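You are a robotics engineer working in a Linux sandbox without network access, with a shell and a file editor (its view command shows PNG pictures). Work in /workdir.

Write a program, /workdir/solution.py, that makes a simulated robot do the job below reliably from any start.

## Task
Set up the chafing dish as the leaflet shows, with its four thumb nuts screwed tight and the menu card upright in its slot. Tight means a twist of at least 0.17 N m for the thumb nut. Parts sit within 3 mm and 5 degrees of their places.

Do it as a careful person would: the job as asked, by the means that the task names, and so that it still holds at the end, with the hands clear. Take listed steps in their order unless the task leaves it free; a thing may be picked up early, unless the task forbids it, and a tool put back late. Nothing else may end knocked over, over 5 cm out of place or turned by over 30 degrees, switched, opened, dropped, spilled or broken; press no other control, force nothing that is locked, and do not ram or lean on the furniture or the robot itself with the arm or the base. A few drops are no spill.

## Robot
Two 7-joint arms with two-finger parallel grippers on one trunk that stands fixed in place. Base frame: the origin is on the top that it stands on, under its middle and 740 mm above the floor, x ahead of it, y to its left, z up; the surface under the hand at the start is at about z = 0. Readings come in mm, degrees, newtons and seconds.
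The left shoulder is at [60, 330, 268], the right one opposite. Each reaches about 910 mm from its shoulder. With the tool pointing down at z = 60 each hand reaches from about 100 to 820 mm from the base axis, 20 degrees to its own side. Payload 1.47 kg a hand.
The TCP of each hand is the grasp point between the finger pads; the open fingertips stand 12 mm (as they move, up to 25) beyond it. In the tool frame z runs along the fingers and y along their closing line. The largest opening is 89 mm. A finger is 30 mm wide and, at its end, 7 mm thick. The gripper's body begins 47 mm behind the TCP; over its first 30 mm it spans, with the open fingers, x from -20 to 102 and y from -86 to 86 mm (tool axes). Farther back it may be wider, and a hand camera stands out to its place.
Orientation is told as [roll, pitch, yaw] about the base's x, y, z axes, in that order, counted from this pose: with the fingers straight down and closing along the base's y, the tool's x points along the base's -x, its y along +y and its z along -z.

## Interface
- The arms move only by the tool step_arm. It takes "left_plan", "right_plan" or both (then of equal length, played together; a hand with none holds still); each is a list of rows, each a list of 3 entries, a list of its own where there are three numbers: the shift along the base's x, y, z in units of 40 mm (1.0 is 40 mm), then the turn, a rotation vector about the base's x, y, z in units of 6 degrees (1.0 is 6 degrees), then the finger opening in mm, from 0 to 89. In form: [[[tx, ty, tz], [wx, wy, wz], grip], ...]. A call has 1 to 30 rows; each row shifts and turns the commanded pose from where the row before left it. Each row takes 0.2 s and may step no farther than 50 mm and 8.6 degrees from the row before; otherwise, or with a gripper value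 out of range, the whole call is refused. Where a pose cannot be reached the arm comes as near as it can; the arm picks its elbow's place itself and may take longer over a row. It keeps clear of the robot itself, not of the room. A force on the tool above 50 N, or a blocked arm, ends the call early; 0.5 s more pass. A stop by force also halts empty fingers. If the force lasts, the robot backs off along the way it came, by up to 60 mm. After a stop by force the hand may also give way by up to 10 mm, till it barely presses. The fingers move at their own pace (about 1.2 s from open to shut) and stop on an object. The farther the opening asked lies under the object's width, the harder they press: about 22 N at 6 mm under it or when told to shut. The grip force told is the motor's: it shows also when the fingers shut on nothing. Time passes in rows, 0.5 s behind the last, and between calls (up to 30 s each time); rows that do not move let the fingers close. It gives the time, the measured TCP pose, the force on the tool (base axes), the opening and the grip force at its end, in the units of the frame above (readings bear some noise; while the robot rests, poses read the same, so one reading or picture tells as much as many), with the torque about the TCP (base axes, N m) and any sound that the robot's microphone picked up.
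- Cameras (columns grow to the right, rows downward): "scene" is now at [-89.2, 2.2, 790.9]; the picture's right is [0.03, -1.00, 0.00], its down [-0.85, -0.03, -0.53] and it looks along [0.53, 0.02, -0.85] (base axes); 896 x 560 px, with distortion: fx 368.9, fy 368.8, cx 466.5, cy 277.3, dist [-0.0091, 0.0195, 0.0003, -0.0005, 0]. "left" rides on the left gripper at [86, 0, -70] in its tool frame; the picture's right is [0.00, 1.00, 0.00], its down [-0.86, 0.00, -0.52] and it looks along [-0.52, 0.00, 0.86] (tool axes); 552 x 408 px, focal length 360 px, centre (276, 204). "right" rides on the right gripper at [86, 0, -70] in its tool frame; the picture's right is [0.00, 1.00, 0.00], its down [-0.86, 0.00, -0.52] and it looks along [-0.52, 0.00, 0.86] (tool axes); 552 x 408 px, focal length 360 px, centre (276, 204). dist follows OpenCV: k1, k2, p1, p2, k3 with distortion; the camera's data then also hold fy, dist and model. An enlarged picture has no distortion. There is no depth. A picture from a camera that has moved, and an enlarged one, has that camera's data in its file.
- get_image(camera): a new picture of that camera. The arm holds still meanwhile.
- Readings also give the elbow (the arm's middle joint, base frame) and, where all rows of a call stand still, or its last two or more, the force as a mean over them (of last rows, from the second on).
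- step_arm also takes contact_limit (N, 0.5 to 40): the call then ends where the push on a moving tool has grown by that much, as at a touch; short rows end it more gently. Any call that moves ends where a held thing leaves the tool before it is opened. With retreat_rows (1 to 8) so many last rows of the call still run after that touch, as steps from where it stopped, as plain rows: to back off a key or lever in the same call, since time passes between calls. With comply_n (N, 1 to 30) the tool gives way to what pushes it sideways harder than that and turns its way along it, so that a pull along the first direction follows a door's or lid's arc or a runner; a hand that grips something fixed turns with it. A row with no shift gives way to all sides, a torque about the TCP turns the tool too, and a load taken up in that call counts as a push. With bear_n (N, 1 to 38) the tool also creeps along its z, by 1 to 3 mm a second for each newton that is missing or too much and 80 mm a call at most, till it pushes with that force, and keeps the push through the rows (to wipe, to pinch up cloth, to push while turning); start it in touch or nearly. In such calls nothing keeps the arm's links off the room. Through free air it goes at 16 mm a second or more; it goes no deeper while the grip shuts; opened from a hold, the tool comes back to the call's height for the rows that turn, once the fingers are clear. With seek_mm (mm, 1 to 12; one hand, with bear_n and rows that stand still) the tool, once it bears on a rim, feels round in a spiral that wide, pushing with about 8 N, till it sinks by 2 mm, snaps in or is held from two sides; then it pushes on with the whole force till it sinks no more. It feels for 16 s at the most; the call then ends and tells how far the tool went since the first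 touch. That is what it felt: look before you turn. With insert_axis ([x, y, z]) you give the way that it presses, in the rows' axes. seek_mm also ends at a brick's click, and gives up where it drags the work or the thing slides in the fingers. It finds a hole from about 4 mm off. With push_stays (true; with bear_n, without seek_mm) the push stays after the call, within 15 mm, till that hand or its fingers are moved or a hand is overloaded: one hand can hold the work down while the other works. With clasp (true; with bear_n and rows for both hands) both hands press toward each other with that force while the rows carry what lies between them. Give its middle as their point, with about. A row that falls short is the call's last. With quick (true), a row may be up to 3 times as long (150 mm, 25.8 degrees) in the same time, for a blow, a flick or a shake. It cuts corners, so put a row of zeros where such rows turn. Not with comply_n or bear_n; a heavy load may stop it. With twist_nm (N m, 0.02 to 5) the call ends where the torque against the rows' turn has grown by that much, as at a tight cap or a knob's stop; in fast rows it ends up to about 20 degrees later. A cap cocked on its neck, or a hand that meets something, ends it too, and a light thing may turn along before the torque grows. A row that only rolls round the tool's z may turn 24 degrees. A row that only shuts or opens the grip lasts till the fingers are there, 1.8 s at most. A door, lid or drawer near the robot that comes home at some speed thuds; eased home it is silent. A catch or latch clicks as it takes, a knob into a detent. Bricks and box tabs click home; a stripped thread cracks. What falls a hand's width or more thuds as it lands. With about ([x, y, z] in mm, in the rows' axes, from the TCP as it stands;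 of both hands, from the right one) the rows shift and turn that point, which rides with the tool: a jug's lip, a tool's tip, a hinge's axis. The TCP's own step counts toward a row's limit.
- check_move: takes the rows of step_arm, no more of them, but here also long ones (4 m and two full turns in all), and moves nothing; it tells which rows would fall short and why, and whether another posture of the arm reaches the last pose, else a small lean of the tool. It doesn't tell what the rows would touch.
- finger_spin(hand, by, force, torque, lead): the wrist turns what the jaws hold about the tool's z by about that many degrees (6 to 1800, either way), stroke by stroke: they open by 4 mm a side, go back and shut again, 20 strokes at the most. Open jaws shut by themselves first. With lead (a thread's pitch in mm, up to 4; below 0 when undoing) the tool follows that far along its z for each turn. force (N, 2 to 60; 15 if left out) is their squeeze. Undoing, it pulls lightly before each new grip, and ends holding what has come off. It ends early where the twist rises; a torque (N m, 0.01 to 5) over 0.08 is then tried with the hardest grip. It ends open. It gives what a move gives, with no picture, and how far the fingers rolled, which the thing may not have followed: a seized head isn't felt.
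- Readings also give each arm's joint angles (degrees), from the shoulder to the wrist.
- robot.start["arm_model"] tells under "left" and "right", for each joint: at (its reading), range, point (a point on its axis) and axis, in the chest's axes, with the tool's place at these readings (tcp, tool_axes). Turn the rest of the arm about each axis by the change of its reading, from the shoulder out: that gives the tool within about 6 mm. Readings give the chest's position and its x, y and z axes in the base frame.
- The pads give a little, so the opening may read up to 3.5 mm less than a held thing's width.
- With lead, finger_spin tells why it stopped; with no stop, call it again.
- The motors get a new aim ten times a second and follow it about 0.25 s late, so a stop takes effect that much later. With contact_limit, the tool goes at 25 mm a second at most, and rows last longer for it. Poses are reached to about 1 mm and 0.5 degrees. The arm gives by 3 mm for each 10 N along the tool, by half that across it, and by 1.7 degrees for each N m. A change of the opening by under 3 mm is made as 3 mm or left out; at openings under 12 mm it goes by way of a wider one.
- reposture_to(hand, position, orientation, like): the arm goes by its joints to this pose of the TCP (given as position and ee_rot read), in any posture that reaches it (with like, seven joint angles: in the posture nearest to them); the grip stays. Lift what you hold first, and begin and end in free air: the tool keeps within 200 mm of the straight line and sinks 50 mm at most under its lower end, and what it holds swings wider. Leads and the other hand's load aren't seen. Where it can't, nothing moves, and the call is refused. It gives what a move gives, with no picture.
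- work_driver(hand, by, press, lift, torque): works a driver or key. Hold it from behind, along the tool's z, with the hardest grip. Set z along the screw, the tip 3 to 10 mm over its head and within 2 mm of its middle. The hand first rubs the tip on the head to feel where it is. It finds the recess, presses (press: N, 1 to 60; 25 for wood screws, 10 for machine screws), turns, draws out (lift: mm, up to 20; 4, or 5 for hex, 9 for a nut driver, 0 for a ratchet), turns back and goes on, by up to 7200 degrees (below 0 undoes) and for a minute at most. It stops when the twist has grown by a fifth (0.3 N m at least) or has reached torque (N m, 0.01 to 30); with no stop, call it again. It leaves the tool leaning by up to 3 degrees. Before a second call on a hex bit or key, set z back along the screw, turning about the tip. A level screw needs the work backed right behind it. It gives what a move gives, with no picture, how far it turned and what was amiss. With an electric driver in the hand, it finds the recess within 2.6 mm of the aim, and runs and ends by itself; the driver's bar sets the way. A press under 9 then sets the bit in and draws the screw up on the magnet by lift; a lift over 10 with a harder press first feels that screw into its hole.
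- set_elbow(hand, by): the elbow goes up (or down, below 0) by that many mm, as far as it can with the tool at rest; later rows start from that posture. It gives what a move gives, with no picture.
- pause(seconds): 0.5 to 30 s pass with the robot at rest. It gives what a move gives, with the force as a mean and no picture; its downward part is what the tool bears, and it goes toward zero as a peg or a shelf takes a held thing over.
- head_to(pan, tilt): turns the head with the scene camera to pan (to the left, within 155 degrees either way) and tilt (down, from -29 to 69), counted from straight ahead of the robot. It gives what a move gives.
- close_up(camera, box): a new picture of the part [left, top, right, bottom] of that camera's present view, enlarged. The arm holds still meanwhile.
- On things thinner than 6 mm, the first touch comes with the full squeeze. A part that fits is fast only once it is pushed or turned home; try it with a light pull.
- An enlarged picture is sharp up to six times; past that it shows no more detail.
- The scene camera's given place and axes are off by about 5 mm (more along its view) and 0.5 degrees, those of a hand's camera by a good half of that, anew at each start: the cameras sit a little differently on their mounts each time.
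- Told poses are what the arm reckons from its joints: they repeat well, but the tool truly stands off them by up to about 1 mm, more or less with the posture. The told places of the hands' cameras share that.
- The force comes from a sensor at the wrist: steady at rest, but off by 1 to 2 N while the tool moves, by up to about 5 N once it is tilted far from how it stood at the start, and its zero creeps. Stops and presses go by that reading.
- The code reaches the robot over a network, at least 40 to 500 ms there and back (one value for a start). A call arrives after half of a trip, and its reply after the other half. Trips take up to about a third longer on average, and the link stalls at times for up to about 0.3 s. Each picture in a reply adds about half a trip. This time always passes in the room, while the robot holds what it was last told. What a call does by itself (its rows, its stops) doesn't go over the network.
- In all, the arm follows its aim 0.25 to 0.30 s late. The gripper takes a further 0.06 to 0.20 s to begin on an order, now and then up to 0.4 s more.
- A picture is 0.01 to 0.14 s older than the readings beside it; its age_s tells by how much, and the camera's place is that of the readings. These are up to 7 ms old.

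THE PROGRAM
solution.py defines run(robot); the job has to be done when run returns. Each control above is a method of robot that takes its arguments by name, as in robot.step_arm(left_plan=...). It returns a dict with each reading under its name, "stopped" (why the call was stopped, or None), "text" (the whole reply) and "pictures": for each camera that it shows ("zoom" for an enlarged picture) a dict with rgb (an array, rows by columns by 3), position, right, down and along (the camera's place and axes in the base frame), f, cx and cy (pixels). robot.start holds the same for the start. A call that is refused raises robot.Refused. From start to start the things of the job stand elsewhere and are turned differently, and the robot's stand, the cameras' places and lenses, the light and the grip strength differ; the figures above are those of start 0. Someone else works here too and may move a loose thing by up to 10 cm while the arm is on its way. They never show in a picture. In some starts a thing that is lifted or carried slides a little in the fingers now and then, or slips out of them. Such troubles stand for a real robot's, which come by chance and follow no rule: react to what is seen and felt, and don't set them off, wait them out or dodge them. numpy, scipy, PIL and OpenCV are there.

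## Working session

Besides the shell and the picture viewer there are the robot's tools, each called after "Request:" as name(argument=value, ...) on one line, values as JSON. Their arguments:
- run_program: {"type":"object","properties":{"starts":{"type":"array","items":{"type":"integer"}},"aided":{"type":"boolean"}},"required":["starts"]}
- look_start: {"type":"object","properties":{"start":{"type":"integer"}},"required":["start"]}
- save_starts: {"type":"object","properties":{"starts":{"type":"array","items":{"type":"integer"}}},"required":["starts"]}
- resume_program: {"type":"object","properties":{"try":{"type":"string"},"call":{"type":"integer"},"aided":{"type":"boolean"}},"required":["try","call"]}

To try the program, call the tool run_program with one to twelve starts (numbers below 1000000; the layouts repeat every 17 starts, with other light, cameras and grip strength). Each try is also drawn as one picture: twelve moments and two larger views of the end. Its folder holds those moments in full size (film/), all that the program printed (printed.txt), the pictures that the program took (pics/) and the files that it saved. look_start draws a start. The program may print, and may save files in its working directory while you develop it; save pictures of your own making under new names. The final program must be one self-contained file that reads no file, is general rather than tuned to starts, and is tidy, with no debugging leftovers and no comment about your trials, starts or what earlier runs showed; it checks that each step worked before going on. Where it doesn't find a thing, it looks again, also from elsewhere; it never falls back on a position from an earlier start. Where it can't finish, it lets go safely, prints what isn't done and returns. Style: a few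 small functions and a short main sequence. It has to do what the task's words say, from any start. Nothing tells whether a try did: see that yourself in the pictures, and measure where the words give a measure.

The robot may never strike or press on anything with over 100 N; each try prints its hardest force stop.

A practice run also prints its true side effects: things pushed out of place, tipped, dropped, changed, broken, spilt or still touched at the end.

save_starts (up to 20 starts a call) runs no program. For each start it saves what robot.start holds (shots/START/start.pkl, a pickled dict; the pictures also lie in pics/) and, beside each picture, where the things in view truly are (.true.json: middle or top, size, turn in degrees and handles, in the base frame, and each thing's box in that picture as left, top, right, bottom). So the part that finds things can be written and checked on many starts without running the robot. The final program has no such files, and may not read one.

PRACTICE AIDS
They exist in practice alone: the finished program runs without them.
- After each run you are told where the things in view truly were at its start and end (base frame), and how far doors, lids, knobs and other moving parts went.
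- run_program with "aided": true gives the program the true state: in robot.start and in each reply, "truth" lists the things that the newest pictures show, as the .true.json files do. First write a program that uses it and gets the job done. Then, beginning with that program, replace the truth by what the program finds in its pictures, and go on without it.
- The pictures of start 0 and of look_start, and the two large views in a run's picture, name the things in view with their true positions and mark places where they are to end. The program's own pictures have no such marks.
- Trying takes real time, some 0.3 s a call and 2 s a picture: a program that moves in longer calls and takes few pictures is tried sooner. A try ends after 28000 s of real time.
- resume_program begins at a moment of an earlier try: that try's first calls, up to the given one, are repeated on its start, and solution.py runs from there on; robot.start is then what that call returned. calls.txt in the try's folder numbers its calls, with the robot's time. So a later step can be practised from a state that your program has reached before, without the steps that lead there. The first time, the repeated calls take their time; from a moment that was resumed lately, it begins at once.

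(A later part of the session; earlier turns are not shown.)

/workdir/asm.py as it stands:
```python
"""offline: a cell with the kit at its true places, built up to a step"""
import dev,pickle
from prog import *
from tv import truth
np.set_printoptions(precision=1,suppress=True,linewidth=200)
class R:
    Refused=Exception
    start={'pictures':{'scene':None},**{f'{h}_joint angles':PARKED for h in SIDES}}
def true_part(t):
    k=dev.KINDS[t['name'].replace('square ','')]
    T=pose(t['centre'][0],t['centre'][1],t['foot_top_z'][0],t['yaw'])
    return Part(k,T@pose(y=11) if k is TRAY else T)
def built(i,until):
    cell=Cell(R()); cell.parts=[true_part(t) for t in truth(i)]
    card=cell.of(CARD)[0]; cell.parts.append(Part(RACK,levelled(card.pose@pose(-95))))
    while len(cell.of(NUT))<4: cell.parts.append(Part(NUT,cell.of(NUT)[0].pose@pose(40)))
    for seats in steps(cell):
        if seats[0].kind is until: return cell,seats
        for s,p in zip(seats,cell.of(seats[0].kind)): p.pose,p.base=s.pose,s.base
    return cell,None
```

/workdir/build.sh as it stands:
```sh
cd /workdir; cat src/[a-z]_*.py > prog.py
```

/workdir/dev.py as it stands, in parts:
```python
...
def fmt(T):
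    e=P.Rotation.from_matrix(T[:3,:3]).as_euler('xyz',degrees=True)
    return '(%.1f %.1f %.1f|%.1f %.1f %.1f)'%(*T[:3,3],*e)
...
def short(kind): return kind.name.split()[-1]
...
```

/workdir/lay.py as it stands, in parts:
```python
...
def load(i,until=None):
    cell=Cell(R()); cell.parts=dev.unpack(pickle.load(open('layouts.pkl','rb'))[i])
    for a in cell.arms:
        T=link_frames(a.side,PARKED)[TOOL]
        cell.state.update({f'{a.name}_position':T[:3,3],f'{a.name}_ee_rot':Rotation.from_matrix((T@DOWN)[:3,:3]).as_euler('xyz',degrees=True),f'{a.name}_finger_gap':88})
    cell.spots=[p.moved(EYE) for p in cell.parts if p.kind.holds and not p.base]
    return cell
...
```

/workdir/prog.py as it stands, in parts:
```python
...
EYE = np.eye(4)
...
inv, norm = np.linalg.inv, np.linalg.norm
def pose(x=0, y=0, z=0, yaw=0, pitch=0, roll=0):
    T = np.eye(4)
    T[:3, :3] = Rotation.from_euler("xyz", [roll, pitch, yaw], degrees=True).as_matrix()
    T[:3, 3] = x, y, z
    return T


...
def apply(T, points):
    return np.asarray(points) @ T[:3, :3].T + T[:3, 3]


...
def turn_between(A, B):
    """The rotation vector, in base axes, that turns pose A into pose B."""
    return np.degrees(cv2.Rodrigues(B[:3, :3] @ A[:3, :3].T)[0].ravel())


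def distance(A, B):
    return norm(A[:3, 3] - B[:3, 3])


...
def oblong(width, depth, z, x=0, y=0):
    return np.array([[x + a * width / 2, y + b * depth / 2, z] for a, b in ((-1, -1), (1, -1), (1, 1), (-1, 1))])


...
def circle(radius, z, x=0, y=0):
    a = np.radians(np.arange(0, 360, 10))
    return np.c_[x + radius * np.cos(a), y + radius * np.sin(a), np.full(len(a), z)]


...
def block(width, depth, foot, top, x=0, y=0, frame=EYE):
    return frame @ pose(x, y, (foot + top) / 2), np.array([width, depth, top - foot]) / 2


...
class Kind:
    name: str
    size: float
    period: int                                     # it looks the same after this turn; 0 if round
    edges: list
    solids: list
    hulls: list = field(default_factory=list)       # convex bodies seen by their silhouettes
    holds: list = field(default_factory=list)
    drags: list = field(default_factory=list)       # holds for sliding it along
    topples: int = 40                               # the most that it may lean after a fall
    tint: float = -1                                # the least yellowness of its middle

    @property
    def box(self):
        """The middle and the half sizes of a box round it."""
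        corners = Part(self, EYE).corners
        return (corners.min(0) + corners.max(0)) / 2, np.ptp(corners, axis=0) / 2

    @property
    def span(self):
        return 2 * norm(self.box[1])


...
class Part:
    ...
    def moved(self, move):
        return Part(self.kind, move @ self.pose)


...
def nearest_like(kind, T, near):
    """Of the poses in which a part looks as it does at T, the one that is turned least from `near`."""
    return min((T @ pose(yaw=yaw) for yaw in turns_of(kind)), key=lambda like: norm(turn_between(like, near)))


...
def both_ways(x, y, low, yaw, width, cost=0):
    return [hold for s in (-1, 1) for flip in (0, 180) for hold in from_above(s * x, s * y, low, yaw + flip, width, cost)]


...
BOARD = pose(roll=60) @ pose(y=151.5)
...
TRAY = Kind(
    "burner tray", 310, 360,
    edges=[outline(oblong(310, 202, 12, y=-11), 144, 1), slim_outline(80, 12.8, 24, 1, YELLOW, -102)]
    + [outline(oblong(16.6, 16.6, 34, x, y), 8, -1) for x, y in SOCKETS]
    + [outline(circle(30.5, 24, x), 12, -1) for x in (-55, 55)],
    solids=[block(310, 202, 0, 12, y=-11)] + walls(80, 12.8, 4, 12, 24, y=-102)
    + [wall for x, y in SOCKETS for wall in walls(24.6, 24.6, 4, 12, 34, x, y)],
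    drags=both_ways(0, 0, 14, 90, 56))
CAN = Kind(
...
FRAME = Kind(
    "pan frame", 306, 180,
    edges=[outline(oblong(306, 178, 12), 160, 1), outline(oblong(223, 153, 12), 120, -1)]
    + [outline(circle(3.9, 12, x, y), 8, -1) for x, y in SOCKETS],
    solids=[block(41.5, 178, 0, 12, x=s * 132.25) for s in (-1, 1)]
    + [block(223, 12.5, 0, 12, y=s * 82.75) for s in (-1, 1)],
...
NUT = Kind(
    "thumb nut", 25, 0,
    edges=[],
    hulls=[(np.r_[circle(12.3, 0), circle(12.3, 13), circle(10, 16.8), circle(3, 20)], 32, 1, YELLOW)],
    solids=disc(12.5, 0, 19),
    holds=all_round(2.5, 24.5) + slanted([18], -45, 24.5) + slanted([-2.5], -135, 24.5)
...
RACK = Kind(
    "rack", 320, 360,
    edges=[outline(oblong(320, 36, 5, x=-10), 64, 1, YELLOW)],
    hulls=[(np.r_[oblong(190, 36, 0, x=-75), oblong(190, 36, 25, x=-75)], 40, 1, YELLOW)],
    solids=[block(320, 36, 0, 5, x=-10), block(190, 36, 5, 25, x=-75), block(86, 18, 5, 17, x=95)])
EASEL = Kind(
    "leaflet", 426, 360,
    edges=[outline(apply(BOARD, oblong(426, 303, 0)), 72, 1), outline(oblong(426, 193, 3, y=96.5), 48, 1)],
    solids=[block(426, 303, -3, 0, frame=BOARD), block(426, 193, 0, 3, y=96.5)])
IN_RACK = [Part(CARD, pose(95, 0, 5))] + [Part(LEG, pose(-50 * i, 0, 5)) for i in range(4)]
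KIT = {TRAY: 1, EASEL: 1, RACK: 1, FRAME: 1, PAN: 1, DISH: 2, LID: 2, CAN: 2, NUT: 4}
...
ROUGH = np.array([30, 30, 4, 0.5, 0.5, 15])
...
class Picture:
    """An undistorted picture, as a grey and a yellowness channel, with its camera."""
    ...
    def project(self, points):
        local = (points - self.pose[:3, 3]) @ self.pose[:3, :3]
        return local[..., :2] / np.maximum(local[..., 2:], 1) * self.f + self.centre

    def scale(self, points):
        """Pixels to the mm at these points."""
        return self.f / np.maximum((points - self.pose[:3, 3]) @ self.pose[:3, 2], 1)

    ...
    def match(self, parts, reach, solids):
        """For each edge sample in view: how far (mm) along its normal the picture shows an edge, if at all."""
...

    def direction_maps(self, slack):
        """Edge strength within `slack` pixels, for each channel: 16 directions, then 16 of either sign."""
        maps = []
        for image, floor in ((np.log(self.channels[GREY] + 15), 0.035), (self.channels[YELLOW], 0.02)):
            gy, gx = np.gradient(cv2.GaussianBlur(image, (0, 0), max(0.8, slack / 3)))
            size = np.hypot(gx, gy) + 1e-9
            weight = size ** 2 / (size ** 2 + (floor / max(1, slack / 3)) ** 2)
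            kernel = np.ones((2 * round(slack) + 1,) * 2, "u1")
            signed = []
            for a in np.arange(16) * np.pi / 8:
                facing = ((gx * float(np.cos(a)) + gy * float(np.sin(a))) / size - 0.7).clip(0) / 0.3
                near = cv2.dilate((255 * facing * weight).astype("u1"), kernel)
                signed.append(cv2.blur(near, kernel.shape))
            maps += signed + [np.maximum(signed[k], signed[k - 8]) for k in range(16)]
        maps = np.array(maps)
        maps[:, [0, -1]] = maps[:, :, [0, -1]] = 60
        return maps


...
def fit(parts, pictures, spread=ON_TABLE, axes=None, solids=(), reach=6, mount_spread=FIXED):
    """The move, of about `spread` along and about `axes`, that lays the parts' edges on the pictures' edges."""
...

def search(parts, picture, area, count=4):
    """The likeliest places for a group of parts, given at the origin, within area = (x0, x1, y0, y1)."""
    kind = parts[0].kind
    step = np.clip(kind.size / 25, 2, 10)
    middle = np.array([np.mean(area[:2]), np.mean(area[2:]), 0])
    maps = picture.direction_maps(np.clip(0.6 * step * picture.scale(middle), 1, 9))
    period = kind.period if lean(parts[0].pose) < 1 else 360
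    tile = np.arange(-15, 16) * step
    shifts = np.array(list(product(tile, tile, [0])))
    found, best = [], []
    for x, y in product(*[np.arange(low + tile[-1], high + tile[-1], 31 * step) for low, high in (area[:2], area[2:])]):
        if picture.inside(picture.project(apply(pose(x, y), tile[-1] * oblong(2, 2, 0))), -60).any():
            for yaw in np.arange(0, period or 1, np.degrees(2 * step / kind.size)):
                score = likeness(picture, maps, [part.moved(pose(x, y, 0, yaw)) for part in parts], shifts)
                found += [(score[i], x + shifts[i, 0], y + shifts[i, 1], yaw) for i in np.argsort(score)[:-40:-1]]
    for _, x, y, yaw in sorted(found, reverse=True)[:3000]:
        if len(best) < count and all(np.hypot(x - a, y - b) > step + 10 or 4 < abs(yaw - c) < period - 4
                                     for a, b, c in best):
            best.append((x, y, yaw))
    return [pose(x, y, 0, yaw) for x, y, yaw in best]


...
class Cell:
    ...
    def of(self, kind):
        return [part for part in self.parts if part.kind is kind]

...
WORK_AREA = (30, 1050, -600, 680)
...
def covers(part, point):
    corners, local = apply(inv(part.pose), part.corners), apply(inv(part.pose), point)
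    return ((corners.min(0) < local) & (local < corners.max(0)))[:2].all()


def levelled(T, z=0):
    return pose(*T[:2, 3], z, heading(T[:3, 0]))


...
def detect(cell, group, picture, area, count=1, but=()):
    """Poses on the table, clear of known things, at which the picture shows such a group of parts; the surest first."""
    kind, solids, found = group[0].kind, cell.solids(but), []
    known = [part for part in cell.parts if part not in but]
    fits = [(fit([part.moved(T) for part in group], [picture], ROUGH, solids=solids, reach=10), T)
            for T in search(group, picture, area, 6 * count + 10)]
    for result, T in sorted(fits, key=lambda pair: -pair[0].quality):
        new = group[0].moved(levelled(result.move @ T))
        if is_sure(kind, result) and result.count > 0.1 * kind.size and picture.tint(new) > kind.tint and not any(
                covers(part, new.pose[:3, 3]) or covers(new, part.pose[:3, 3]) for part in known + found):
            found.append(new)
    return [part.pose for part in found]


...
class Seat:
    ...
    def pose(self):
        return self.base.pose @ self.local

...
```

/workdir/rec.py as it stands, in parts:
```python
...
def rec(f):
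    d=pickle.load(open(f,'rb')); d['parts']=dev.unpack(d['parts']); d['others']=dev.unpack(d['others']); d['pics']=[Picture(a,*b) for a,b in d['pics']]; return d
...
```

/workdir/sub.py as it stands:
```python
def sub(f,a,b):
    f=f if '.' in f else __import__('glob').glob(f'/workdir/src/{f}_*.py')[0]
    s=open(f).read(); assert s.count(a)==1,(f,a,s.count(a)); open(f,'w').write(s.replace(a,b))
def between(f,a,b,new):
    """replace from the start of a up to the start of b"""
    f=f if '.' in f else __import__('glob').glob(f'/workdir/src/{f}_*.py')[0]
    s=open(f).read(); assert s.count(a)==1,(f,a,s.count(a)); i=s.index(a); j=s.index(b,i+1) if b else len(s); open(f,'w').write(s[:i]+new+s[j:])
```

```bash
cd /workdir && cat rec.py && export OMP_NUM_THREADS=1 && cat > t1.py <<'E'
from hits import *
d=rec('runs/028_start89/o/0037_detect.pkl')
pic=d['pics'][0]
c=search([Part(FRAME,EYE)],pic,WORK_AREA,40)
for T in c:
    r=fit([Part(FRAME,T)],[pic],ROUGH,reach=10)
    print(dev.fmt(T),round(r.quality,2),dev.fmt(r.move@T))
cv2.imwrite('v/a.png',pic.im)
E
python t1.py
```

```text
"""offline access to recorded fits"""
import dev,pickle,glob,sys,cv2,numpy as np
from prog import *
import prog as P
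def rec(f):
    d=pickle.load(open(f,'rb')); d['parts']=dev.unpack(d['parts']); d['others']=dev.unpack(d['others']); d['pics']=[Picture(a,*b) for a,b in d['pics']]; return d
def show(ims,n=3,out='v/a.png',s=1):
    ims=[cv2.resize(a,(int(552*s),int(408*s)),interpolation=cv2.INTER_AREA if s<1 else cv2.INTER_CUBIC) for a in ims]
    while len(ims)%n: ims.append(0*ims[0])
    cv2.imwrite(out,np.vstack([np.hstack(ims[i:i+n]) for i in range(0,len(ims),n)]))
def side(pic,T,R,Z,s=8):
    """picture laid on the plane through the part's axis that faces the camera (x>0 toward the camera) and across it"""
    e=apply(inv(T),pic.pose[:3,3]); a=heading(e); out=[]
    for b in (a,a+90):
        X,Zs=np.meshgrid(np.arange(-R,R,1/s),np.arange(Z[1],Z[0],-1/s))
        uv=(pic.project(apply(T@pose(yaw=b),np.stack([X,0*X,Zs],-1)))-.5).astype('f')
        im=cv2.remap(pic.im,uv,None,cv2.INTER_CUBIC)
        for x in range(-R,R,5):
            for z in range(0,Z[1],5): cv2.circle(im,(int((x+R)*s),int((Z[1]-z)*s)),1+(x%10==0 and z%10==0),(0,0,255),-1)
        out.append(im)
    return out
def lp(f,cal=pickle.load(open('/workdir/cal0.pkl','rb'))):
    p=pickle.load(open(f,'rb')); st=p['state']; h=min(('left','right'),key=lambda h:norm(np.array(st[h+'_position'])-p['position']))
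    return Picture(p,from_twist(cal[h=='left']))
if __name__=='__main__':
    ims=[]
    for f in sys.argv[1:]:
        d=rec(f); k=dict(d['k']); solids=[s for p in d['others'] for s in p.solids]
        r=fit(d['parts'],d['pics'],*d['a'],solids=solids,**k); after=[p.moved(r.move) for p in d['parts']]
        print(f[-30:],f'q{r.quality:.2f} n{r.count}',dev.fmt(after[0].pose),(after[0].pose-d['parts'][0].pose)[:3,3],turn_between(EYE,r.move))
        dev.draw(d['pics'][-1].im,d['pics'][-1],after,(0,0,255),solids); ims.append(d['pics'][-1].im)
    show(ims,4 if len(ims)>6 else 3,s=.75 if len(ims)>6 else 1)
(880.0 -280.0 0.0|0.0 0.0 134.8) 0.99 (874.2 -277.9 4.7|0.3 0.2 134.7)
(880.0 -280.0 0.0|0.0 0.0 142.3) 0.99 (874.2 -277.9 4.7|0.3 0.2 134.7)
(860.0 -270.0 0.0|0.0 0.0 134.8) 0.17 (862.9 -264.4 2.3|0.0 0.1 134.7)
(870.0 -280.0 0.0|0.0 0.0 127.3) 0.35 (876.9 -278.9 2.3|0.4 0.2 134.5)
(740.0 -440.0 0.0|0.0 0.0 142.3) 0.7 (754.7 -452.0 -9.9|1.0 0.6 141.1)
(120.0 640.0 0.0|0.0 0.0 89.9) 0.0 (120.0 640.0 0.0|0.0 0.0 89.9)
(890.0 -300.0 0.0|0.0 0.0 134.8) 0.19 (891.2 -292.3 1.7|-0.1 0.2 134.7)
(300.0 -330.0 0.0|0.0 0.0 127.3) 0.21 (290.8 -320.3 13.8|-0.4 1.1 126.3)
(880.0 -300.0 0.0|0.0 0.0 127.3) 0.29 (876.2 -289.9 -2.8|0.4 -0.1 128.6)
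(860.0 -270.0 0.0|0.0 0.0 142.3) 0.14 (859.4 -271.1 -0.1|-0.1 -0.2 140.5)
(850.0 -250.0 0.0|0.0 0.0 134.8) 0.63 (840.1 -240.8 1.7|-0.1 -0.3 135.0)
(830.0 -240.0 0.0|0.0 0.0 138.6) 0.63 (830.4 -235.3 6.5|0.6 1.2 134.1)
(740.0 -440.0 0.0|0.0 0.0 134.8) 0.7 (754.9 -452.1 -10.1|0.9 0.6 141.1)
(330.0 -370.0 0.0|0.0 0.0 123.6) 0.14 (328.3 -368.0 3.0|-0.1 0.3 123.2)
(290.0 -310.0 0.0|0.0 0.0 131.1) 0.13 (286.9 -303.6 0.5|0.0 0.1 128.3)
(320.0 -350.0 0.0|0.0 0.0 123.6) 0.17 (315.4 -347.0 2.8|0.0 0.4 124.8)
(890.0 -300.0 0.0|0.0 0.0 142.3) 0.22 (882.3 -295.5 -1.9|0.1 -0.4 142.0)
(330.0 -390.0 0.0|0.0 0.0 116.1) 0.17 (329.6 -390.3 -0.5|0.0 0.0 115.8)
(890.0 -270.0 0.0|0.0 0.0 127.3) 0.38 (876.9 -278.5 2.4|0.3 0.2 134.6)
(760.0 -460.0 0.0|0.0 0.0 142.3) 0.43 (778.8 -470.7 -12.3|0.4 0.1 141.2)
(720.0 -430.0 0.0|0.0 0.0 142.3) 0.35 (737.6 -437.5 -12.2|0.4 -0.0 141.2)
(270.0 -350.0 0.0|0.0 0.0 108.6) 0.16 (273.1 -348.1 2.0|0.0 0.3 109.3)
(280.0 -330.0 0.0|0.0 0.0 119.8) 0.13 (278.7 -331.7 -0.3|-0.0 -0.0 120.2)
(300.0 -400.0 0.0|0.0 0.0 112.3) 0.09 (300.4 -398.5 -1.4|0.0 -0.2 112.6)
(270.0 -300.0 0.0|0.0 0.0 123.6) 0.14 (273.2 -302.2 -1.6|-0.0 -0.1 123.9)
(320.0 -350.0 0.0|0.0 0.0 131.1) 0.23 (321.5 -346.7 -1.0|-0.1 -0.1 128.4)
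(120.0 670.0 0.0|0.0 0.0 89.9) 0.0 (120.0 670.0 0.0|0.0 0.0 89.9)
(880.0 -280.0 0.0|0.0 0.0 149.8) 0.2 (880.1 -279.3 -0.9|0.0 -0.3 149.1)
(330.0 -400.0 0.0|0.0 0.0 127.3) 0.21 (322.3 -391.0 14.0|-0.3 0.2 128.3)
(830.0 -240.0 0.0|0.0 0.0 131.1) 0.63 (830.6 -235.4 6.3|0.5 1.2 134.1)
(290.0 -370.0 0.0|0.0 0.0 112.3) 0.16 (287.3 -367.8 -1.5|0.0 -0.2 112.5)
(740.0 -440.0 0.0|0.0 0.0 149.8) 0.28 (742.6 -439.4 1.9|-0.0 0.1 145.7)
(330.0 -400.0 0.0|0.0 0.0 108.6) 0.11 (328.6 -398.7 2.7|-0.2 0.3 108.8)
(850.0 -250.0 0.0|0.0 0.0 142.3) 0.63 (840.1 -240.9 1.7|-0.1 -0.3 135.0)
(860.0 -260.0 0.0|0.0 0.0 127.3) 0.24 (859.3 -260.3 1.8|0.0 0.7 134.3)
(870.0 -290.0 0.0|0.0 0.0 119.8) 0.21 (872.9 -290.7 -0.8|0.3 0.1 123.5)
(270.0 -300.0 0.0|0.0 0.0 131.1) 0.19 (263.0 -296.4 6.2|-0.1 0.4 128.8)
(300.0 -340.0 0.0|0.0 0.0 119.8) 0.14 (300.9 -340.2 -2.0|-0.1 -0.2 118.4)
(300.0 -330.0 0.0|0.0 0.0 134.8) 0.16 (299.1 -329.1 1.5|0.0 0.1 135.2)
(330.0 -370.0 0.0|0.0 0.0 131.1) 0.12 (333.4 -367.6 -0.3|0.0 0.0 131.6)
```

View /workdir/v/a.png

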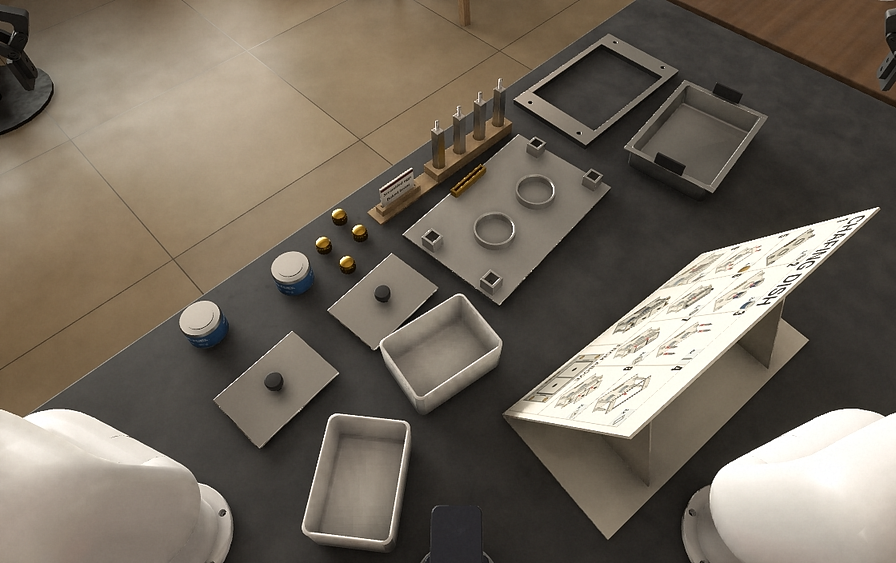

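```bash
cd /workdir && export OMP_NUM_THREADS=1 && cat > t1.py <<'E'
from hits import *
d=rec('runs/028_start89/o/0037_detect.pkl')
pic=d['pics'][0]
for p in d['others']: print(p.kind.name,dev.fmt(p.pose))
known=[p for p in d['others'] if p.kind in (TRAY,EASEL,RACK,LEG,CARD)]
solids=[s for p in known for s in p.solids]
c=search([Part(FRAME,EYE)],pic,WORK_AREA,16)
for T in c[:5]:
    r=fit([Part(FRAME,T)],[pic],ROUGH,solids=solids,reach=10)
    new=Part(FRAME,levelled(r.move@T))
    print(dev.fmt(T),round(r.quality,2),r.count,dev.fmt(r.move@T),[(p.kind.name) for p in known if covers(p,new.pose[:3,3]) or covers(new,p.pose[:3,3])])
print(pic.pose, pic.told)
E
python t1.py; cp runs/028_start89/o/0037.jpg v/a.jpg
```

```text
burner tray (547.6 -94.7 0.0|0.0 0.0 139.2)
leaflet (339.5 -224.7 0.0|0.0 0.0 128.3)
rack (750.5 -73.3 0.0|0.0 0.0 -45.9)
menu card (816.5 -141.5 5.0|0.0 0.0 -45.9)
leg (750.5 -73.3 5.0|0.0 0.0 -45.9)
leg (715.7 -37.3 5.0|0.0 0.0 -45.9)
leg (681.0 -1.4 5.0|0.0 0.0 -45.9)
leg (646.2 34.5 5.0|0.0 0.0 -45.9)
pan frame (754.7 -452.0 0.0|0.0 0.0 141.1)
water pan (846.1 -283.2 0.0|0.0 0.0 135.0)
food dish (115.5 116.0 0.0|0.0 0.0 83.6)
food dish (283.8 22.9 0.0|0.0 0.0 35.5)
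dish lid (246.4 247.5 0.0|0.0 0.0 49.4)
dish lid (384.9 112.7 0.0|0.0 0.0 49.6)
fuel can (335.9 365.8 0.0|0.0 0.0 -0.0)
fuel can (423.7 253.5 0.0|0.0 0.0 -0.0)
(880.0 -280.0 0.0|0.0 0.0 134.8) 0.99 292 (874.3 -277.9 4.6|0.3 0.2 134.7) ['menu card']
(880.0 -280.0 0.0|0.0 0.0 142.3) 0.99 292 (874.3 -277.9 4.6|0.3 0.2 134.7) ['menu card']
(860.0 -270.0 0.0|0.0 0.0 134.8) 0.15 291 (863.6 -264.6 1.9|-0.0 0.1 134.7) ['menu card']
(870.0 -280.0 0.0|0.0 0.0 127.3) 0.99 291 (874.4 -277.9 4.6|0.3 0.2 134.7) ['menu card']
(740.0 -440.0 0.0|0.0 0.0 142.3) 0.7 312 (754.7 -452.0 -9.9|1.0 0.6 141.1) []
[[ -0.    -0.79   0.61 -89.86]
 [ -1.    -0.    -0.01   0.54]
 [  0.01  -0.61  -0.79 801.94]
 [  0.     0.     0.     1.  ]] [[  0.    -0.79   0.62 -82.8 ]
 [ -1.    -0.     0.     0.1 ]
 [  0.    -0.62  -0.79 798.6 ]
 [  0.     0.     0.     1.  ]]
```

View /workdir/v/a.jpg

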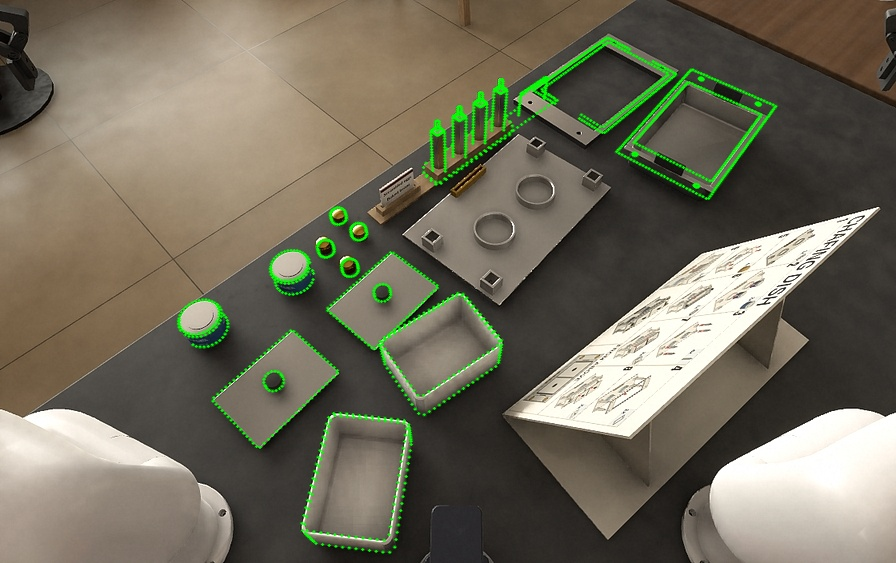

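```bash
cd /workdir && export OMP_NUM_THREADS=1 && cat > t1.py <<'E'
from hits import *
d=rec('runs/028_start89/o/0037_detect.pkl')
pic=d['pics'][0]
known=[p for p in d['others'] if p.kind in (TRAY,EASEL)]
solids=[s for p in known for s in p.solids]
g=[Part(RACK,EYE)]+IN_RACK
c=search(g,pic,WORK_AREA,16)
for T in c[:8]:
  for F in (EYE,pose(-150,yaw=180)):
    r=fit([p.moved(T@F) for p in g],[pic],ROUGH,solids=solids,reach=10)
    print(dev.fmt(T@F),round(r.quality,2),r.count,dev.fmt(r.move@T@F),end=' | ')
  print()
T=pose(645.5,35,0,134.2)
r=fit([p.moved(T) for p in g],[pic],ROUGH,solids=solids,reach=10); print(r.quality,dev.fmt(r.move@T))
after=[p.moved(r.move@T) for p in g]
pts,n,off,found=pic.match(after,1,solids); hit=found&(abs(off)<np.maximum(.7,1.1/pic.scale(pts)))
im=cv2.resize(pic.im[60:240,350:560],None,fx=5,fy=5,interpolation=cv2.INTER_CUBIC)
for (u,v),h in zip(pic.project(pts),hit): cv2.circle(im,(int((u-350)*5),int((v-60)*5)),2,(0,255,0) if h else (0,0,255),-1)
cv2.imwrite('v/a.png',im)
E
python t1.py; cat sv.py; ls shots | wc -l
```

```text
(300.0 -310.0 0.0|0.0 0.0 111.0) 0.12 153 (348.3 -297.5 0.7|0.0 0.0 94.3) | (353.8 -450.0 0.0|0.0 0.0 -69.0) 0.2 170 (361.6 -433.6 -0.0|-0.0 -0.0 -86.3) | 
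(320.0 -320.0 0.0|0.0 0.0 111.0) 0.33 24 (318.2 -312.9 -0.4|-0.0 -0.0 111.3) | (373.8 -460.0 0.0|0.0 0.0 -69.0) 0.07 71 (368.2 -453.0 -0.1|-0.0 -0.0 -70.1) | 
(300.0 -380.0 0.0|0.0 0.0 125.3) 0.16 147 (272.6 -395.8 0.1|-0.0 0.0 150.8) | (386.8 -502.4 0.0|0.0 0.0 -54.7) 0.16 54 (403.1 -490.6 0.1|-0.0 -0.0 -43.8) | 
(320.0 -310.0 0.0|0.0 0.0 103.8) 0.4 83 (321.5 -306.1 -0.9|0.0 0.0 103.9) | (355.9 -455.6 0.0|0.0 0.0 -76.2) 0.16 46 (356.1 -457.3 -0.1|-0.0 -0.0 -75.0) | 
(290.0 -360.0 0.0|0.0 0.0 125.3) 0.03 191 (266.6 -379.5 -0.0|-0.1 0.0 141.7) | (376.8 -482.4 0.0|0.0 0.0 -54.7) 0.06 69 (383.9 -473.4 -0.0|-0.0 -0.0 -42.7) | 
(320.0 -400.0 0.0|0.0 0.0 125.3) 0.1 150 (292.2 -416.8 -0.2|-0.0 -0.0 149.9) | (406.8 -522.4 0.0|0.0 0.0 -54.7) 0.62 50 (428.5 -522.6 0.1|0.1 0.0 -51.7) | 
(280.0 -330.0 0.0|0.0 0.0 121.8) 0.08 10 (282.6 -327.6 -0.0|0.0 0.0 124.3) | (358.9 -457.5 0.0|0.0 0.0 -58.2) 0.06 48 (363.2 -453.9 0.0|-0.0 -0.0 -47.4) | 
(280.0 -300.0 0.0|0.0 0.0 114.6) 0.12 197 (310.1 -213.3 -0.5|0.1 0.0 81.8) | (342.4 -436.4 0.0|0.0 0.0 -65.4) 0.03 67 (346.5 -432.5 -0.0|-0.0 -0.0 -64.0) | 
0.7610389610389611 (648.5 34.3 -0.4|-0.1 0.2 134.4)
"""offline survey test: sv.py RUNDIR..."""
import sys,json,glob,time,pickle,re
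from prog import *
import prog as P
from tv import truth
np.set_printoptions(precision=2,suppress=True,linewidth=200)
class R:
    Refused=Exception
    start={'pictures':{'scene':None},**{f'{h}_joint angles':PARKED for h in SIDES}}
def pic_of(run):
    f=sorted(glob.glob(f'runs/{run}/pics/*_zoom.json'))[0]; d=json.load(open(f)); d['rgb']=cv2.imread(f[:-4]+'png')[:,:,::-1]
    cell=Cell(R()); return cell,Picture(d,EYE,[s for a in cell.arms for s in a.solids]),d
def draw(im,pic,parts,col,solids=()):
    for u,v in pic.edges(parts,solids)[1]:
        if abs(u)<5000 and abs(v)<5000: cv2.circle(im,(int((u-.5)*16),int((v-.5)*16)),14,col,-1,cv2.LINE_AA,4)
def test(run):
    cell,pic,d=pic_of(run); t=time.process_time(); survey(cell,pic,WORK_AREA); t=time.process_time()-t
    tr=truth(int(run.split('start')[1].split('_')[0])); out=[]
    for k,n in KIT.items():
        if len(cell.of(k))!=n: out.append(f'MISSING {k.name}')
    for p in cell.parts:
        c=(p.corners.min(0)+p.corners.max(0))/2
        e=min([norm(c[:2]-a['centre'][:2]) for a in tr if a['name'].endswith(p.kind.name)] or [-1])
        if e>25 and p.kind is not NUT: out.append(f'OFF {p.kind.name} {e:.0f}')
    im=d['rgb'][:,:,::-1].copy(); draw(im,pic,cell.parts,(0,255,0)); cv2.imwrite(f'v/{run}.jpg',im)
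    return f'{run} {t:.0f}s {out}'
if __name__=='__main__':
    from multiprocessing import Pool
    for r in Pool(2).imap(test,sys.argv[1:]): print(r,flush=True)
17
```

View /workdir/v/a.png

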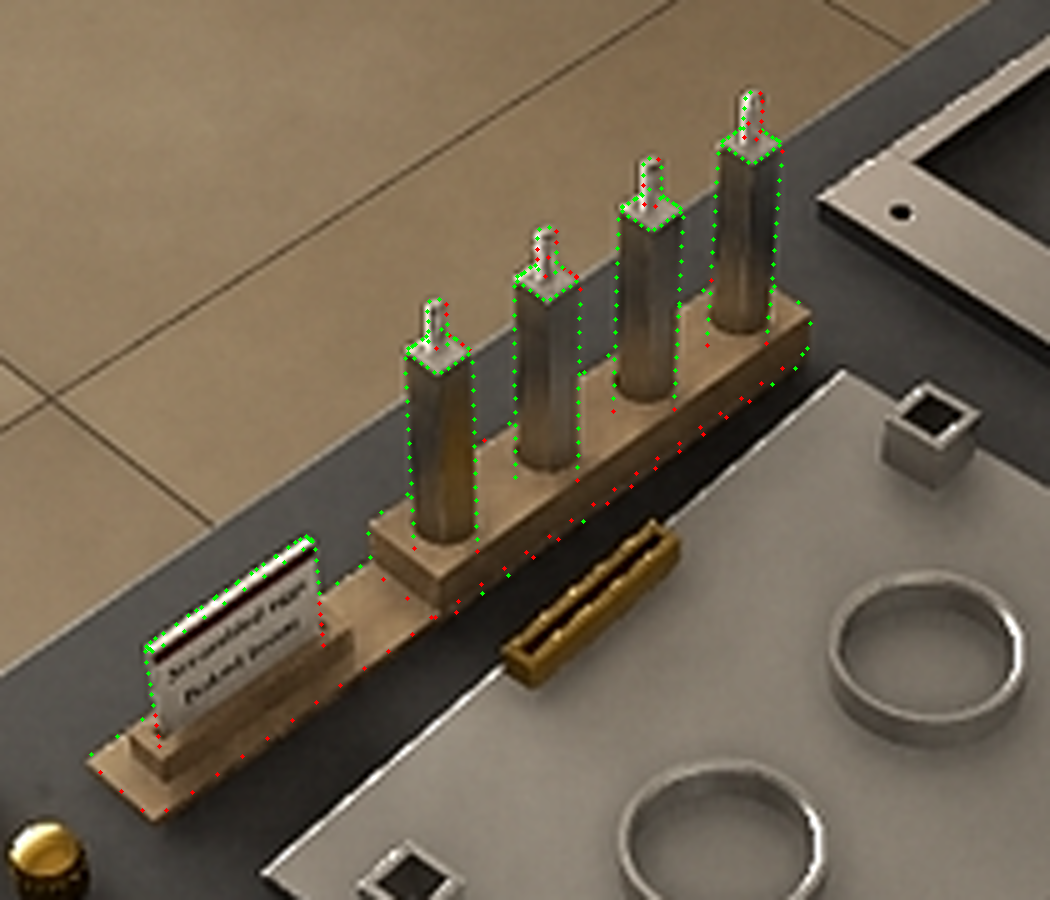

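```bash
cd /workdir && cat lay.py | head -60; ls runs/*/o/*_detect.pkl | awk -F/ '{print $2}' | uniq -c | tr '\n' ' '
```

```text
"""offline: every layout's parts at their true places, with the easel as seen"""
import dev,pickle,os
from prog import *
from tv import truth
from asm import R,true_part
def make(i):
    cell=Cell(R()); cell.parts=[true_part(t) for t in truth(i)]
    d=pickle.load(open(f'shots/{i}/start.pkl','rb'))['pictures']['scene']
    K=np.array([[d['f'],0,d['cx']],[0,d.get('fy',d['f']),d['cy']],[0,0,1]]); K2=K.copy(); K2[1,1]=d['f']
    d=dict(d,rgb=cv2.undistort(d['rgb'],K,np.array(d.get('dist',[0,0,0,0.])),None,K2))
    pic=Picture(d); dev.SAVE[0]=False
    T=dev._detect(cell,[Part(TRAY,EYE)],pic,around(cell.tray.pose[:3,3],60),but=cell.parts)
    off=(cell.tray.pose-T[0])[:3,3] if T else np.zeros(3)
    E=dev._detect(cell,[Part(EASEL,EYE)],pic,(100,700,-600,300),but=cell.parts)
    card=cell.of(CARD)[0]; cell.parts.append(Part(RACK,levelled(card.pose@pose(-95))))
    for p in cell.of(LEG)+[card]: p.base=cell.parts[-1]
    if E: cell.parts.append(Part(EASEL,shifted(E[0],*off)))
    print(i,off.round(),dev.fmt(cell.parts[-1].pose) if E else None,len(cell.of(NUT)),flush=True)
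    return dev.pack(cell.parts)
def load(i,until=None):
    cell=Cell(R()); cell.parts=dev.unpack(pickle.load(open('layouts.pkl','rb'))[i])
    for a in cell.arms:
        T=link_frames(a.side,PARKED)[TOOL]
        cell.state.update({f'{a.name}_position':T[:3,3],f'{a.name}_ee_rot':Rotation.from_matrix((T@DOWN)[:3,:3]).as_euler('xyz',degrees=True),f'{a.name}_finger_gap':88})
    cell.spots=[p.moved(EYE) for p in cell.parts if p.kind.holds and not p.base]
    return cell
def build(cell,until):
    for seats in steps(cell):
        if seats[0].kind is until: return seats
        for s,p in zip(seats,cell.of(seats[0].kind)): p.pose,p.base=s.pose,s.base
if __name__=='__main__':
    from multiprocessing import Pool
    pickle.dump(Pool(2).map(make,range(17)),open('layouts.pkl','wb'))
      2 025_start35       2 025_start40       2 025_start41       6 025_start47       8 026_start18       2 026_start56       3 026_start57      26 026_start58       6 027_start18       7 027_start71       6 027_start74       3 027_start75       3 028_start101       3 028_start86      15 028_start89       3 028_start95 
```

```bash
cd /workdir && export OMP_NUM_THREADS=1 && cat > rk.py <<'E'
"""rank of the true pose among the search's candidates, on all recorded first overviews"""
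import sys,json,glob,time,pickle
import lay,dev
from prog import *
import prog as P
def overviews():
    seen={}
    for run in sorted(glob.glob('runs/*_start*'),reverse=True):
        k=int(run.split('start')[1].split('_')[0]); fs=sorted(glob.glob(run+'/pics/*_zoom.json'))
        if k in seen or not fs: continue
        d=json.load(open(fs[0]))
        if d['position'][2]>700 and d['f']<900 and abs(d['along'][2]+.788)<.02: seen[k]=fs[0]
    return dict(sorted(seen.items()))
def picture(f):
    d=json.load(open(f)); d['rgb']=cv2.imread(f[:-4]+'png')[:,:,::-1]
    cell=lay.load(0); return Picture(d,EYE,[s for a in cell.arms for s in a.solids+a.fingers])
def test(item):
    k,f=item; pic=picture(f); cell=lay.load(k%17); out=[]
    for kind in KIT:
        if kind is NUT: continue
        c=search([Part(kind,EYE)]+IN_RACK*(kind is RACK),pic,WORK_AREA,60); r=[]
        for p in cell.of(kind):
            r.append(next((i for i,T in enumerate(c) if distance(T,p.pose)<38 and (not kind.period or norm(turn_between(nearest_like(kind,T,p.pose),p.pose))<7)),99))
        out.append(f'{dev.short(kind)} {max(r,default=-1)}')
    return f'{k}({k%17}) '+' '.join(out)
if __name__=='__main__':
    from multiprocessing import Pool
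    o=overviews(); o={k:v for k,v in o.items() if not sys.argv[1:] or str(k) in sys.argv[1:]}
    for r in Pool(2).imap(test,o.items()): print(r,flush=True)
E
python -c "
import rk; print(list(rk.overviews()))"; time timeout 570 python rk.py
```

```text
[86, 89, 95, 101]
86(1) tray 0 leaflet 0 rack 0 frame 0 pan 0 dish 1 lid 2 can 1
89(4) tray 0 leaflet 0 rack 1 frame 0 pan 0 dish 1 lid 1 can 1
95(10) tray 0 leaflet 0 rack 0 frame 0 pan 0 dish 1 lid 1 can 1
101(16) tray 0 leaflet 0 rack 3 frame 0 pan 0 dish 1 lid 2 can 1
real	0m52.925s
user	1m43.857s
sys	0m0.648s
```

```bash
cd /workdir && export OMP_NUM_THREADS=1 && python - <<'E'
import glob,json
for run in sorted(glob.glob('runs/*_start*')):
    fs=sorted(glob.glob(run+'/pics/*_zoom.json')); o=sorted(glob.glob(run+'/o/*_detect.pkl'))
    if fs or o:
        d=json.load(open(fs[0])) if fs else {}
        print(run[5:],d and (round(d['position'][2]),round(d['f']),round(d['along'][2],2)),o[:1] and o[0][-15:],end='; ')
E
```

```text
025_start35 {} 0009_detect.pkl; 025_start40 {} 0009_detect.pkl; 025_start41 {} 0009_detect.pkl; 025_start47 {} 0009_detect.pkl; 026_start18 {} 0009_detect.pkl; 026_start56 {} 0009_detect.pkl; 026_start57 {} 0009_detect.pkl; 026_start58 {} 0009_detect.pkl; 027_start18 {} 0009_detect.pkl; 027_start71 {} 0009_detect.pkl; 027_start74 {} 0009_detect.pkl; 027_start75 {} 0009_detect.pkl; 028_start101 (799, 607, -0.79) 0009_detect.pkl; 028_start86 (799, 612, -0.79) 0009_detect.pkl; 028_start89 (799, 609, -0.79) 0009_detect.pkl; 028_start95 (799, 609, -0.79) 0009_detect.pkl; 
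```

```bash
cd /workdir && export OMP_NUM_THREADS=1 && mkdir -p ov && for f in runs/*/o/0009_detect.pkl; do k=$(echo $f | sed 's/.*start\([0-9]*\).*/\1/'); cp $f ov/$k.pkl; done; ls ov | wc -l
python - <<'E'
from sub import *
between('rk.py','def overviews','def test','''def overviews(): return dict(sorted((int(f[3:-4]),f) for f in glob.glob('ov/*.pkl')))
def picture(f):
    a,b=pickle.load(open(f,'rb'))['pics'][0]; return Picture(a,*b)
''')
sub('rk.py',"if kind is NUT: continue","if kind is NUT or (os.environ.get('K') and dev.short(kind) not in os.environ['K']): continue")
sub('rk.py',"import sys,","import os,sys,")
E
K=rack timeout 570 python rk.py | tr '\n' ';'; echo
python - <<'E'
from sub import *
sub('c',"""            maps += signed + [np.maximum(signed[k], signed[k - 8]) for k in range(16)]
        maps = np.array(maps)
        maps[:, [0, -1]] = maps[:, :, [0, -1]] = 60
""","""            for group in (signed, [np.maximum(signed[k], signed[k - 8]) for k in range(16)]):
                clutter = np.mean(group, 0).astype("u1")
                maps += [cv2.subtract(one, clutter) for one in group]
        maps = np.array(maps)
        maps[:, [0, -1]] = maps[:, :, [0, -1]] = 30
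""")
E
sh build.sh; time timeout 400 python rk.py
```

```text
15
18(1) rack 0;35(1) rack 0;40(6) rack 0;41(7) rack 0;47(13) rack 0;56(5) rack 0;57(6) rack 0;58(7) rack 0;71(3) rack 0;74(6) rack 0;75(7) rack 0;86(1) rack 0;89(4) rack 1;95(10) rack 0;101(16) rack 3;
18(1) tray 1 leaflet 0 rack 99 frame 0 pan 0 dish 2 lid 1 can 1
35(1) tray 1 leaflet 0 rack 99 frame 0 pan 0 dish 2 lid 1 can 1
40(6) tray 1 leaflet 0 rack 99 frame 2 pan 0 dish 1 lid 1 can 1
41(7) tray 0 leaflet 0 rack 99 frame 0 pan 0 dish 1 lid 2 can 1
47(13) tray 1 leaflet 0 rack 99 frame 1 pan 0 dish 1 lid 1 can 1
56(5) tray 0 leaflet 0 rack 99 frame 0 pan 0 dish 1 lid 3 can 1
57(6) tray 0 leaflet 0 rack 99 frame 1 pan 0 dish 1 lid 2 can 1
58(7) tray 1 leaflet 0 rack 99 frame 1 pan 0 dish 1 lid 1 can 1
71(3) tray 1 leaflet 0 rack 99 frame 1 pan 0 dish 1 lid 1 can 1
74(6) tray 0 leaflet 0 rack 99 frame 1 pan 0 dish 1 lid 2 can 1
75(7) tray 1 leaflet 0 rack 99 frame 1 pan 0 dish 1 lid 2 can 1
86(1) tray 0 leaflet 0 rack 99 frame 0 pan 0 dish 2 lid 3 can 1
89(4) tray 2 leaflet 0 rack 99 frame 1 pan 1 dish 1 lid 1 can 1
95(10) tray 0 leaflet 0 rack 99 frame 0 pan 0 dish 1 lid 1 can 1
101(16) tray 2 leaflet 2 rack 99 frame 2 pan 0 dish 1 lid 1 can 1
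real	3m37.772s
user	6m44.223s
sys	0m2.376s
```

```bash
cd /workdir && export OMP_NUM_THREADS=1 && python - <<'E'
from sub import *
sub('c',"""            for group in (signed, [np.maximum(signed[k], signed[k - 8]) for k in range(16)]):
                clutter = np.mean(group, 0).astype("u1")
                maps += [cv2.subtract(one, clutter) for one in group]
        maps = np.array(maps)
        maps[:, [0, -1]] = maps[:, :, [0, -1]] = 30
        return maps
""","""            maps += signed + [np.maximum(signed[k], signed[k - 8]) for k in range(16)]
        blind = np.pad(np.zeros(self.size[::-1] - 2, "u1"), 1, constant_values=1)
        for corners in ignored:
            cv2.fillConvexPoly(blind, cv2.convexHull(self.project(corners).astype("i4")), 1)
        return np.where(blind, np.uint8(60), maps)
""")
sub('c','''    def direction_maps(self, slack):
        """Edge strength within `slack` pixels, for each channel: 16 directions, then 16 of either sign."""
''','''    def direction_maps(self, slack, ignored=()):
        """Edge strength within `slack` pixels, for each channel: 16 directions, then 16 of either sign."""
''')
sub('c','def search(parts, picture, area, count=4):','def search(parts, picture, area, count, ignored=()):')
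sub('c','picture.scale(middle), 1, 9))','picture.scale(middle), 1, 9), ignored)')
sub('c','    return [pose(x, y, 0, yaw) for x, y, yaw in best]','    return [pose(x, y, 0, yaw) @ twin for x, y, yaw in best for twin in [EYE] + kind.twins]')
sub('b','''    topples: int = 40 ''','''    twins: list = field(default_factory=list)       # poses in which it looks nearly the same
    topples: int = 40 ''')
sub('b',"block(86, 18, 5, 17, x=95)])","block(86, 18, 5, 17, x=95)],\n    twins=[pose(-150, yaw=180)])")
sub('b',"    drags=both_ways(0, 0, 14, 90, 56))","    drags=both_ways(0, 0, 14, 90, 56), twins=[pose(y=-22, yaw=180)])")
sub('f',"""    fits = [(fit([part.moved(T) for part in group], [picture], ROUGH, solids=solids, reach=10), T)
            for T in search(group, picture, area, 6 * count + 10)]
""","""    printed = [apply(part.pose @ BOARD, oblong(426, 303, 0)) for part in known if part.kind is EASEL]
    fits = [(fit([part.moved(T) for part in group], [picture], ROUGH, solids=solids, reach=10), T)
            for T in search(group, picture, area, 6 * count + 10, printed)]
""")
sub('rk.py',"WORK_AREA,60)","WORK_AREA,60,[apply(p.pose@BOARD,oblong(426,303,0))+[10,0,0] for p in cell.of(EASEL) if kind is not EASEL])")
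E
sh build.sh; K=rack timeout 400 python rk.py 89 101 95 18 | tr '\n' ';'; grep -n "PLAN menu\|load menu\|fit menu\|PRINT" runs/028_start86/log.txt | cut -c1-200 | tail -42 | head -24
```

```text
18(1) rack 0;89(4) rack 0;95(10) rack 0;101(16) rack 0;104:== NO PLAN menu card (656.6 105.1 21.4|17.0 0.0 88.4) 0.2
105:== NO PLAN menu card (656.6 105.1 21.7|19.0 0.0 88.4) 0.2
106:== NO PLAN menu card (656.6 105.1 21.0|15.0 0.0 88.4) 0.1
107:== NO PLAN menu card (656.6 105.1 21.4|17.0 0.0 88.4) 0.2
108:== NO PLAN menu card (656.6 105.1 21.7|19.0 0.0 88.4) 0.1
109:== PLAN menu card left 22 (0.0 0.0 70.6|0.0 0.0 180.0) [ 11.  42.   0.  65.  -0.  73. 105.] 0.1
110:== PLAN menu card left 19 (2.0 0.0 70.1|0.0 12.0 0.0) [  7.  40.   0.  71.  13.  68. -83.] 0.1
111:== PLAN menu card left 29 (3.9 0.0 71.5|0.0 24.0 0.0) [  3.  38.   0.  75.  26.  66. -93.] 0.2
1298:== PLAN menu card left 26 (2.0 -0.0 73.1|0.0 -12.0 180.0) [ 7. 39.  0. 70. 13. 68. 97.] 0.1
1299:== PLAN menu card left 21 (2.0 0.0 70.1|0.0 12.0 0.0) [  7.  40.   0.  71.  13.  68. -83.] 0.2
1300:== PLAN menu card left 30 (3.9 0.0 71.5|0.0 24.0 0.0) [  3.  38.   0.  75.  26.  66. -93.] 0.3
1301:== PLAN menu card left 21 (2.0 0.0 70.1|0.0 12.0 0.0) [  7.  40.   0.  71.  13.  68. -83.] 0.2
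1307:   fit menu card 1 OK q0.84 n58 (714.2 209.0 5.0|0.0 0.0 94.7) d [ 3.01  2.36 -0.  ] [-0.    0.    0.25] err[ 0.2  2.  -0.5] yaw-0.3 tilt0 0.0s
1311:   fit menu card 1 OK q0.83 n71 (714.4 209.5 5.0|0.0 0.0 94.7) d [0.17 0.51 0.  ] [-0.    0.   -0.02] err[ 0.4  2.5 -0.5] yaw-0.3 tilt0 0.0s
1317:   fit menu card 1 OK q0.83 n71 (714.3 209.9 5.0|-0.1 -0.0 94.3) d [-0.06  0.37  0.  ] [ 0.01 -0.14 -0.38] err[ 0.2  2.9 -0.5] yaw0.3 tilt0 0.0s
1320:== PRINT Trying again: the menu card can't be brought into its seat
1356:== PLAN menu card left 33 (2.0 -0.0 73.1|0.0 -12.0 180.0) [-3. 28.  0. 86. -1. 78. -3.] 0.3
1357:== PLAN menu card left 28 (2.0 -0.0 70.1|0.0 -12.0 180.0) [-3. 28.  0. 86. -1. 77. -3.] 0.2
1358:== PLAN menu card left 45 (3.9 -0.0 71.5|0.0 -24.0 180.0) [-2. 42.  0. 65. -1. 97. -3.] 0.6
1359:== PLAN menu card left 28 (2.0 -0.0 70.1|0.0 -12.0 180.0) [-3. 28.  0. 86. -1. 77. -3.] 0.2
1365:   fit menu card 1 OK q0.89 n72 (608.6 357.8 0.0|-0.0 -0.0 -0.4) d [-1.2  0.5  0. ] [-0.   -0.   -0.09] err[-0.4  0.8 -0.5] yaw-0.4 tilt0 0.0s
1369:   fit menu card 1 OK q0.89 n72 (607.8 357.7 0.0|-0.0 0.0 -0.4) d [-0.74 -0.11  0.  ] [-0.    0.    0.08] err[-1.2  0.7 -0.5] yaw-0.4 tilt0 0.0s
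1375:   fit menu card 1 OK q0.76 n72 (607.3 357.4 0.0|0.2 0.0 -0.1) d [-0.56 -0.28  0.  ] [0.16 0.   0.3 ] err[-1.7  1.3 -0.5] yaw-0.1 tilt0 0.0s
1378:== PRINT Trying again: the menu card can't be brought into its seat
```

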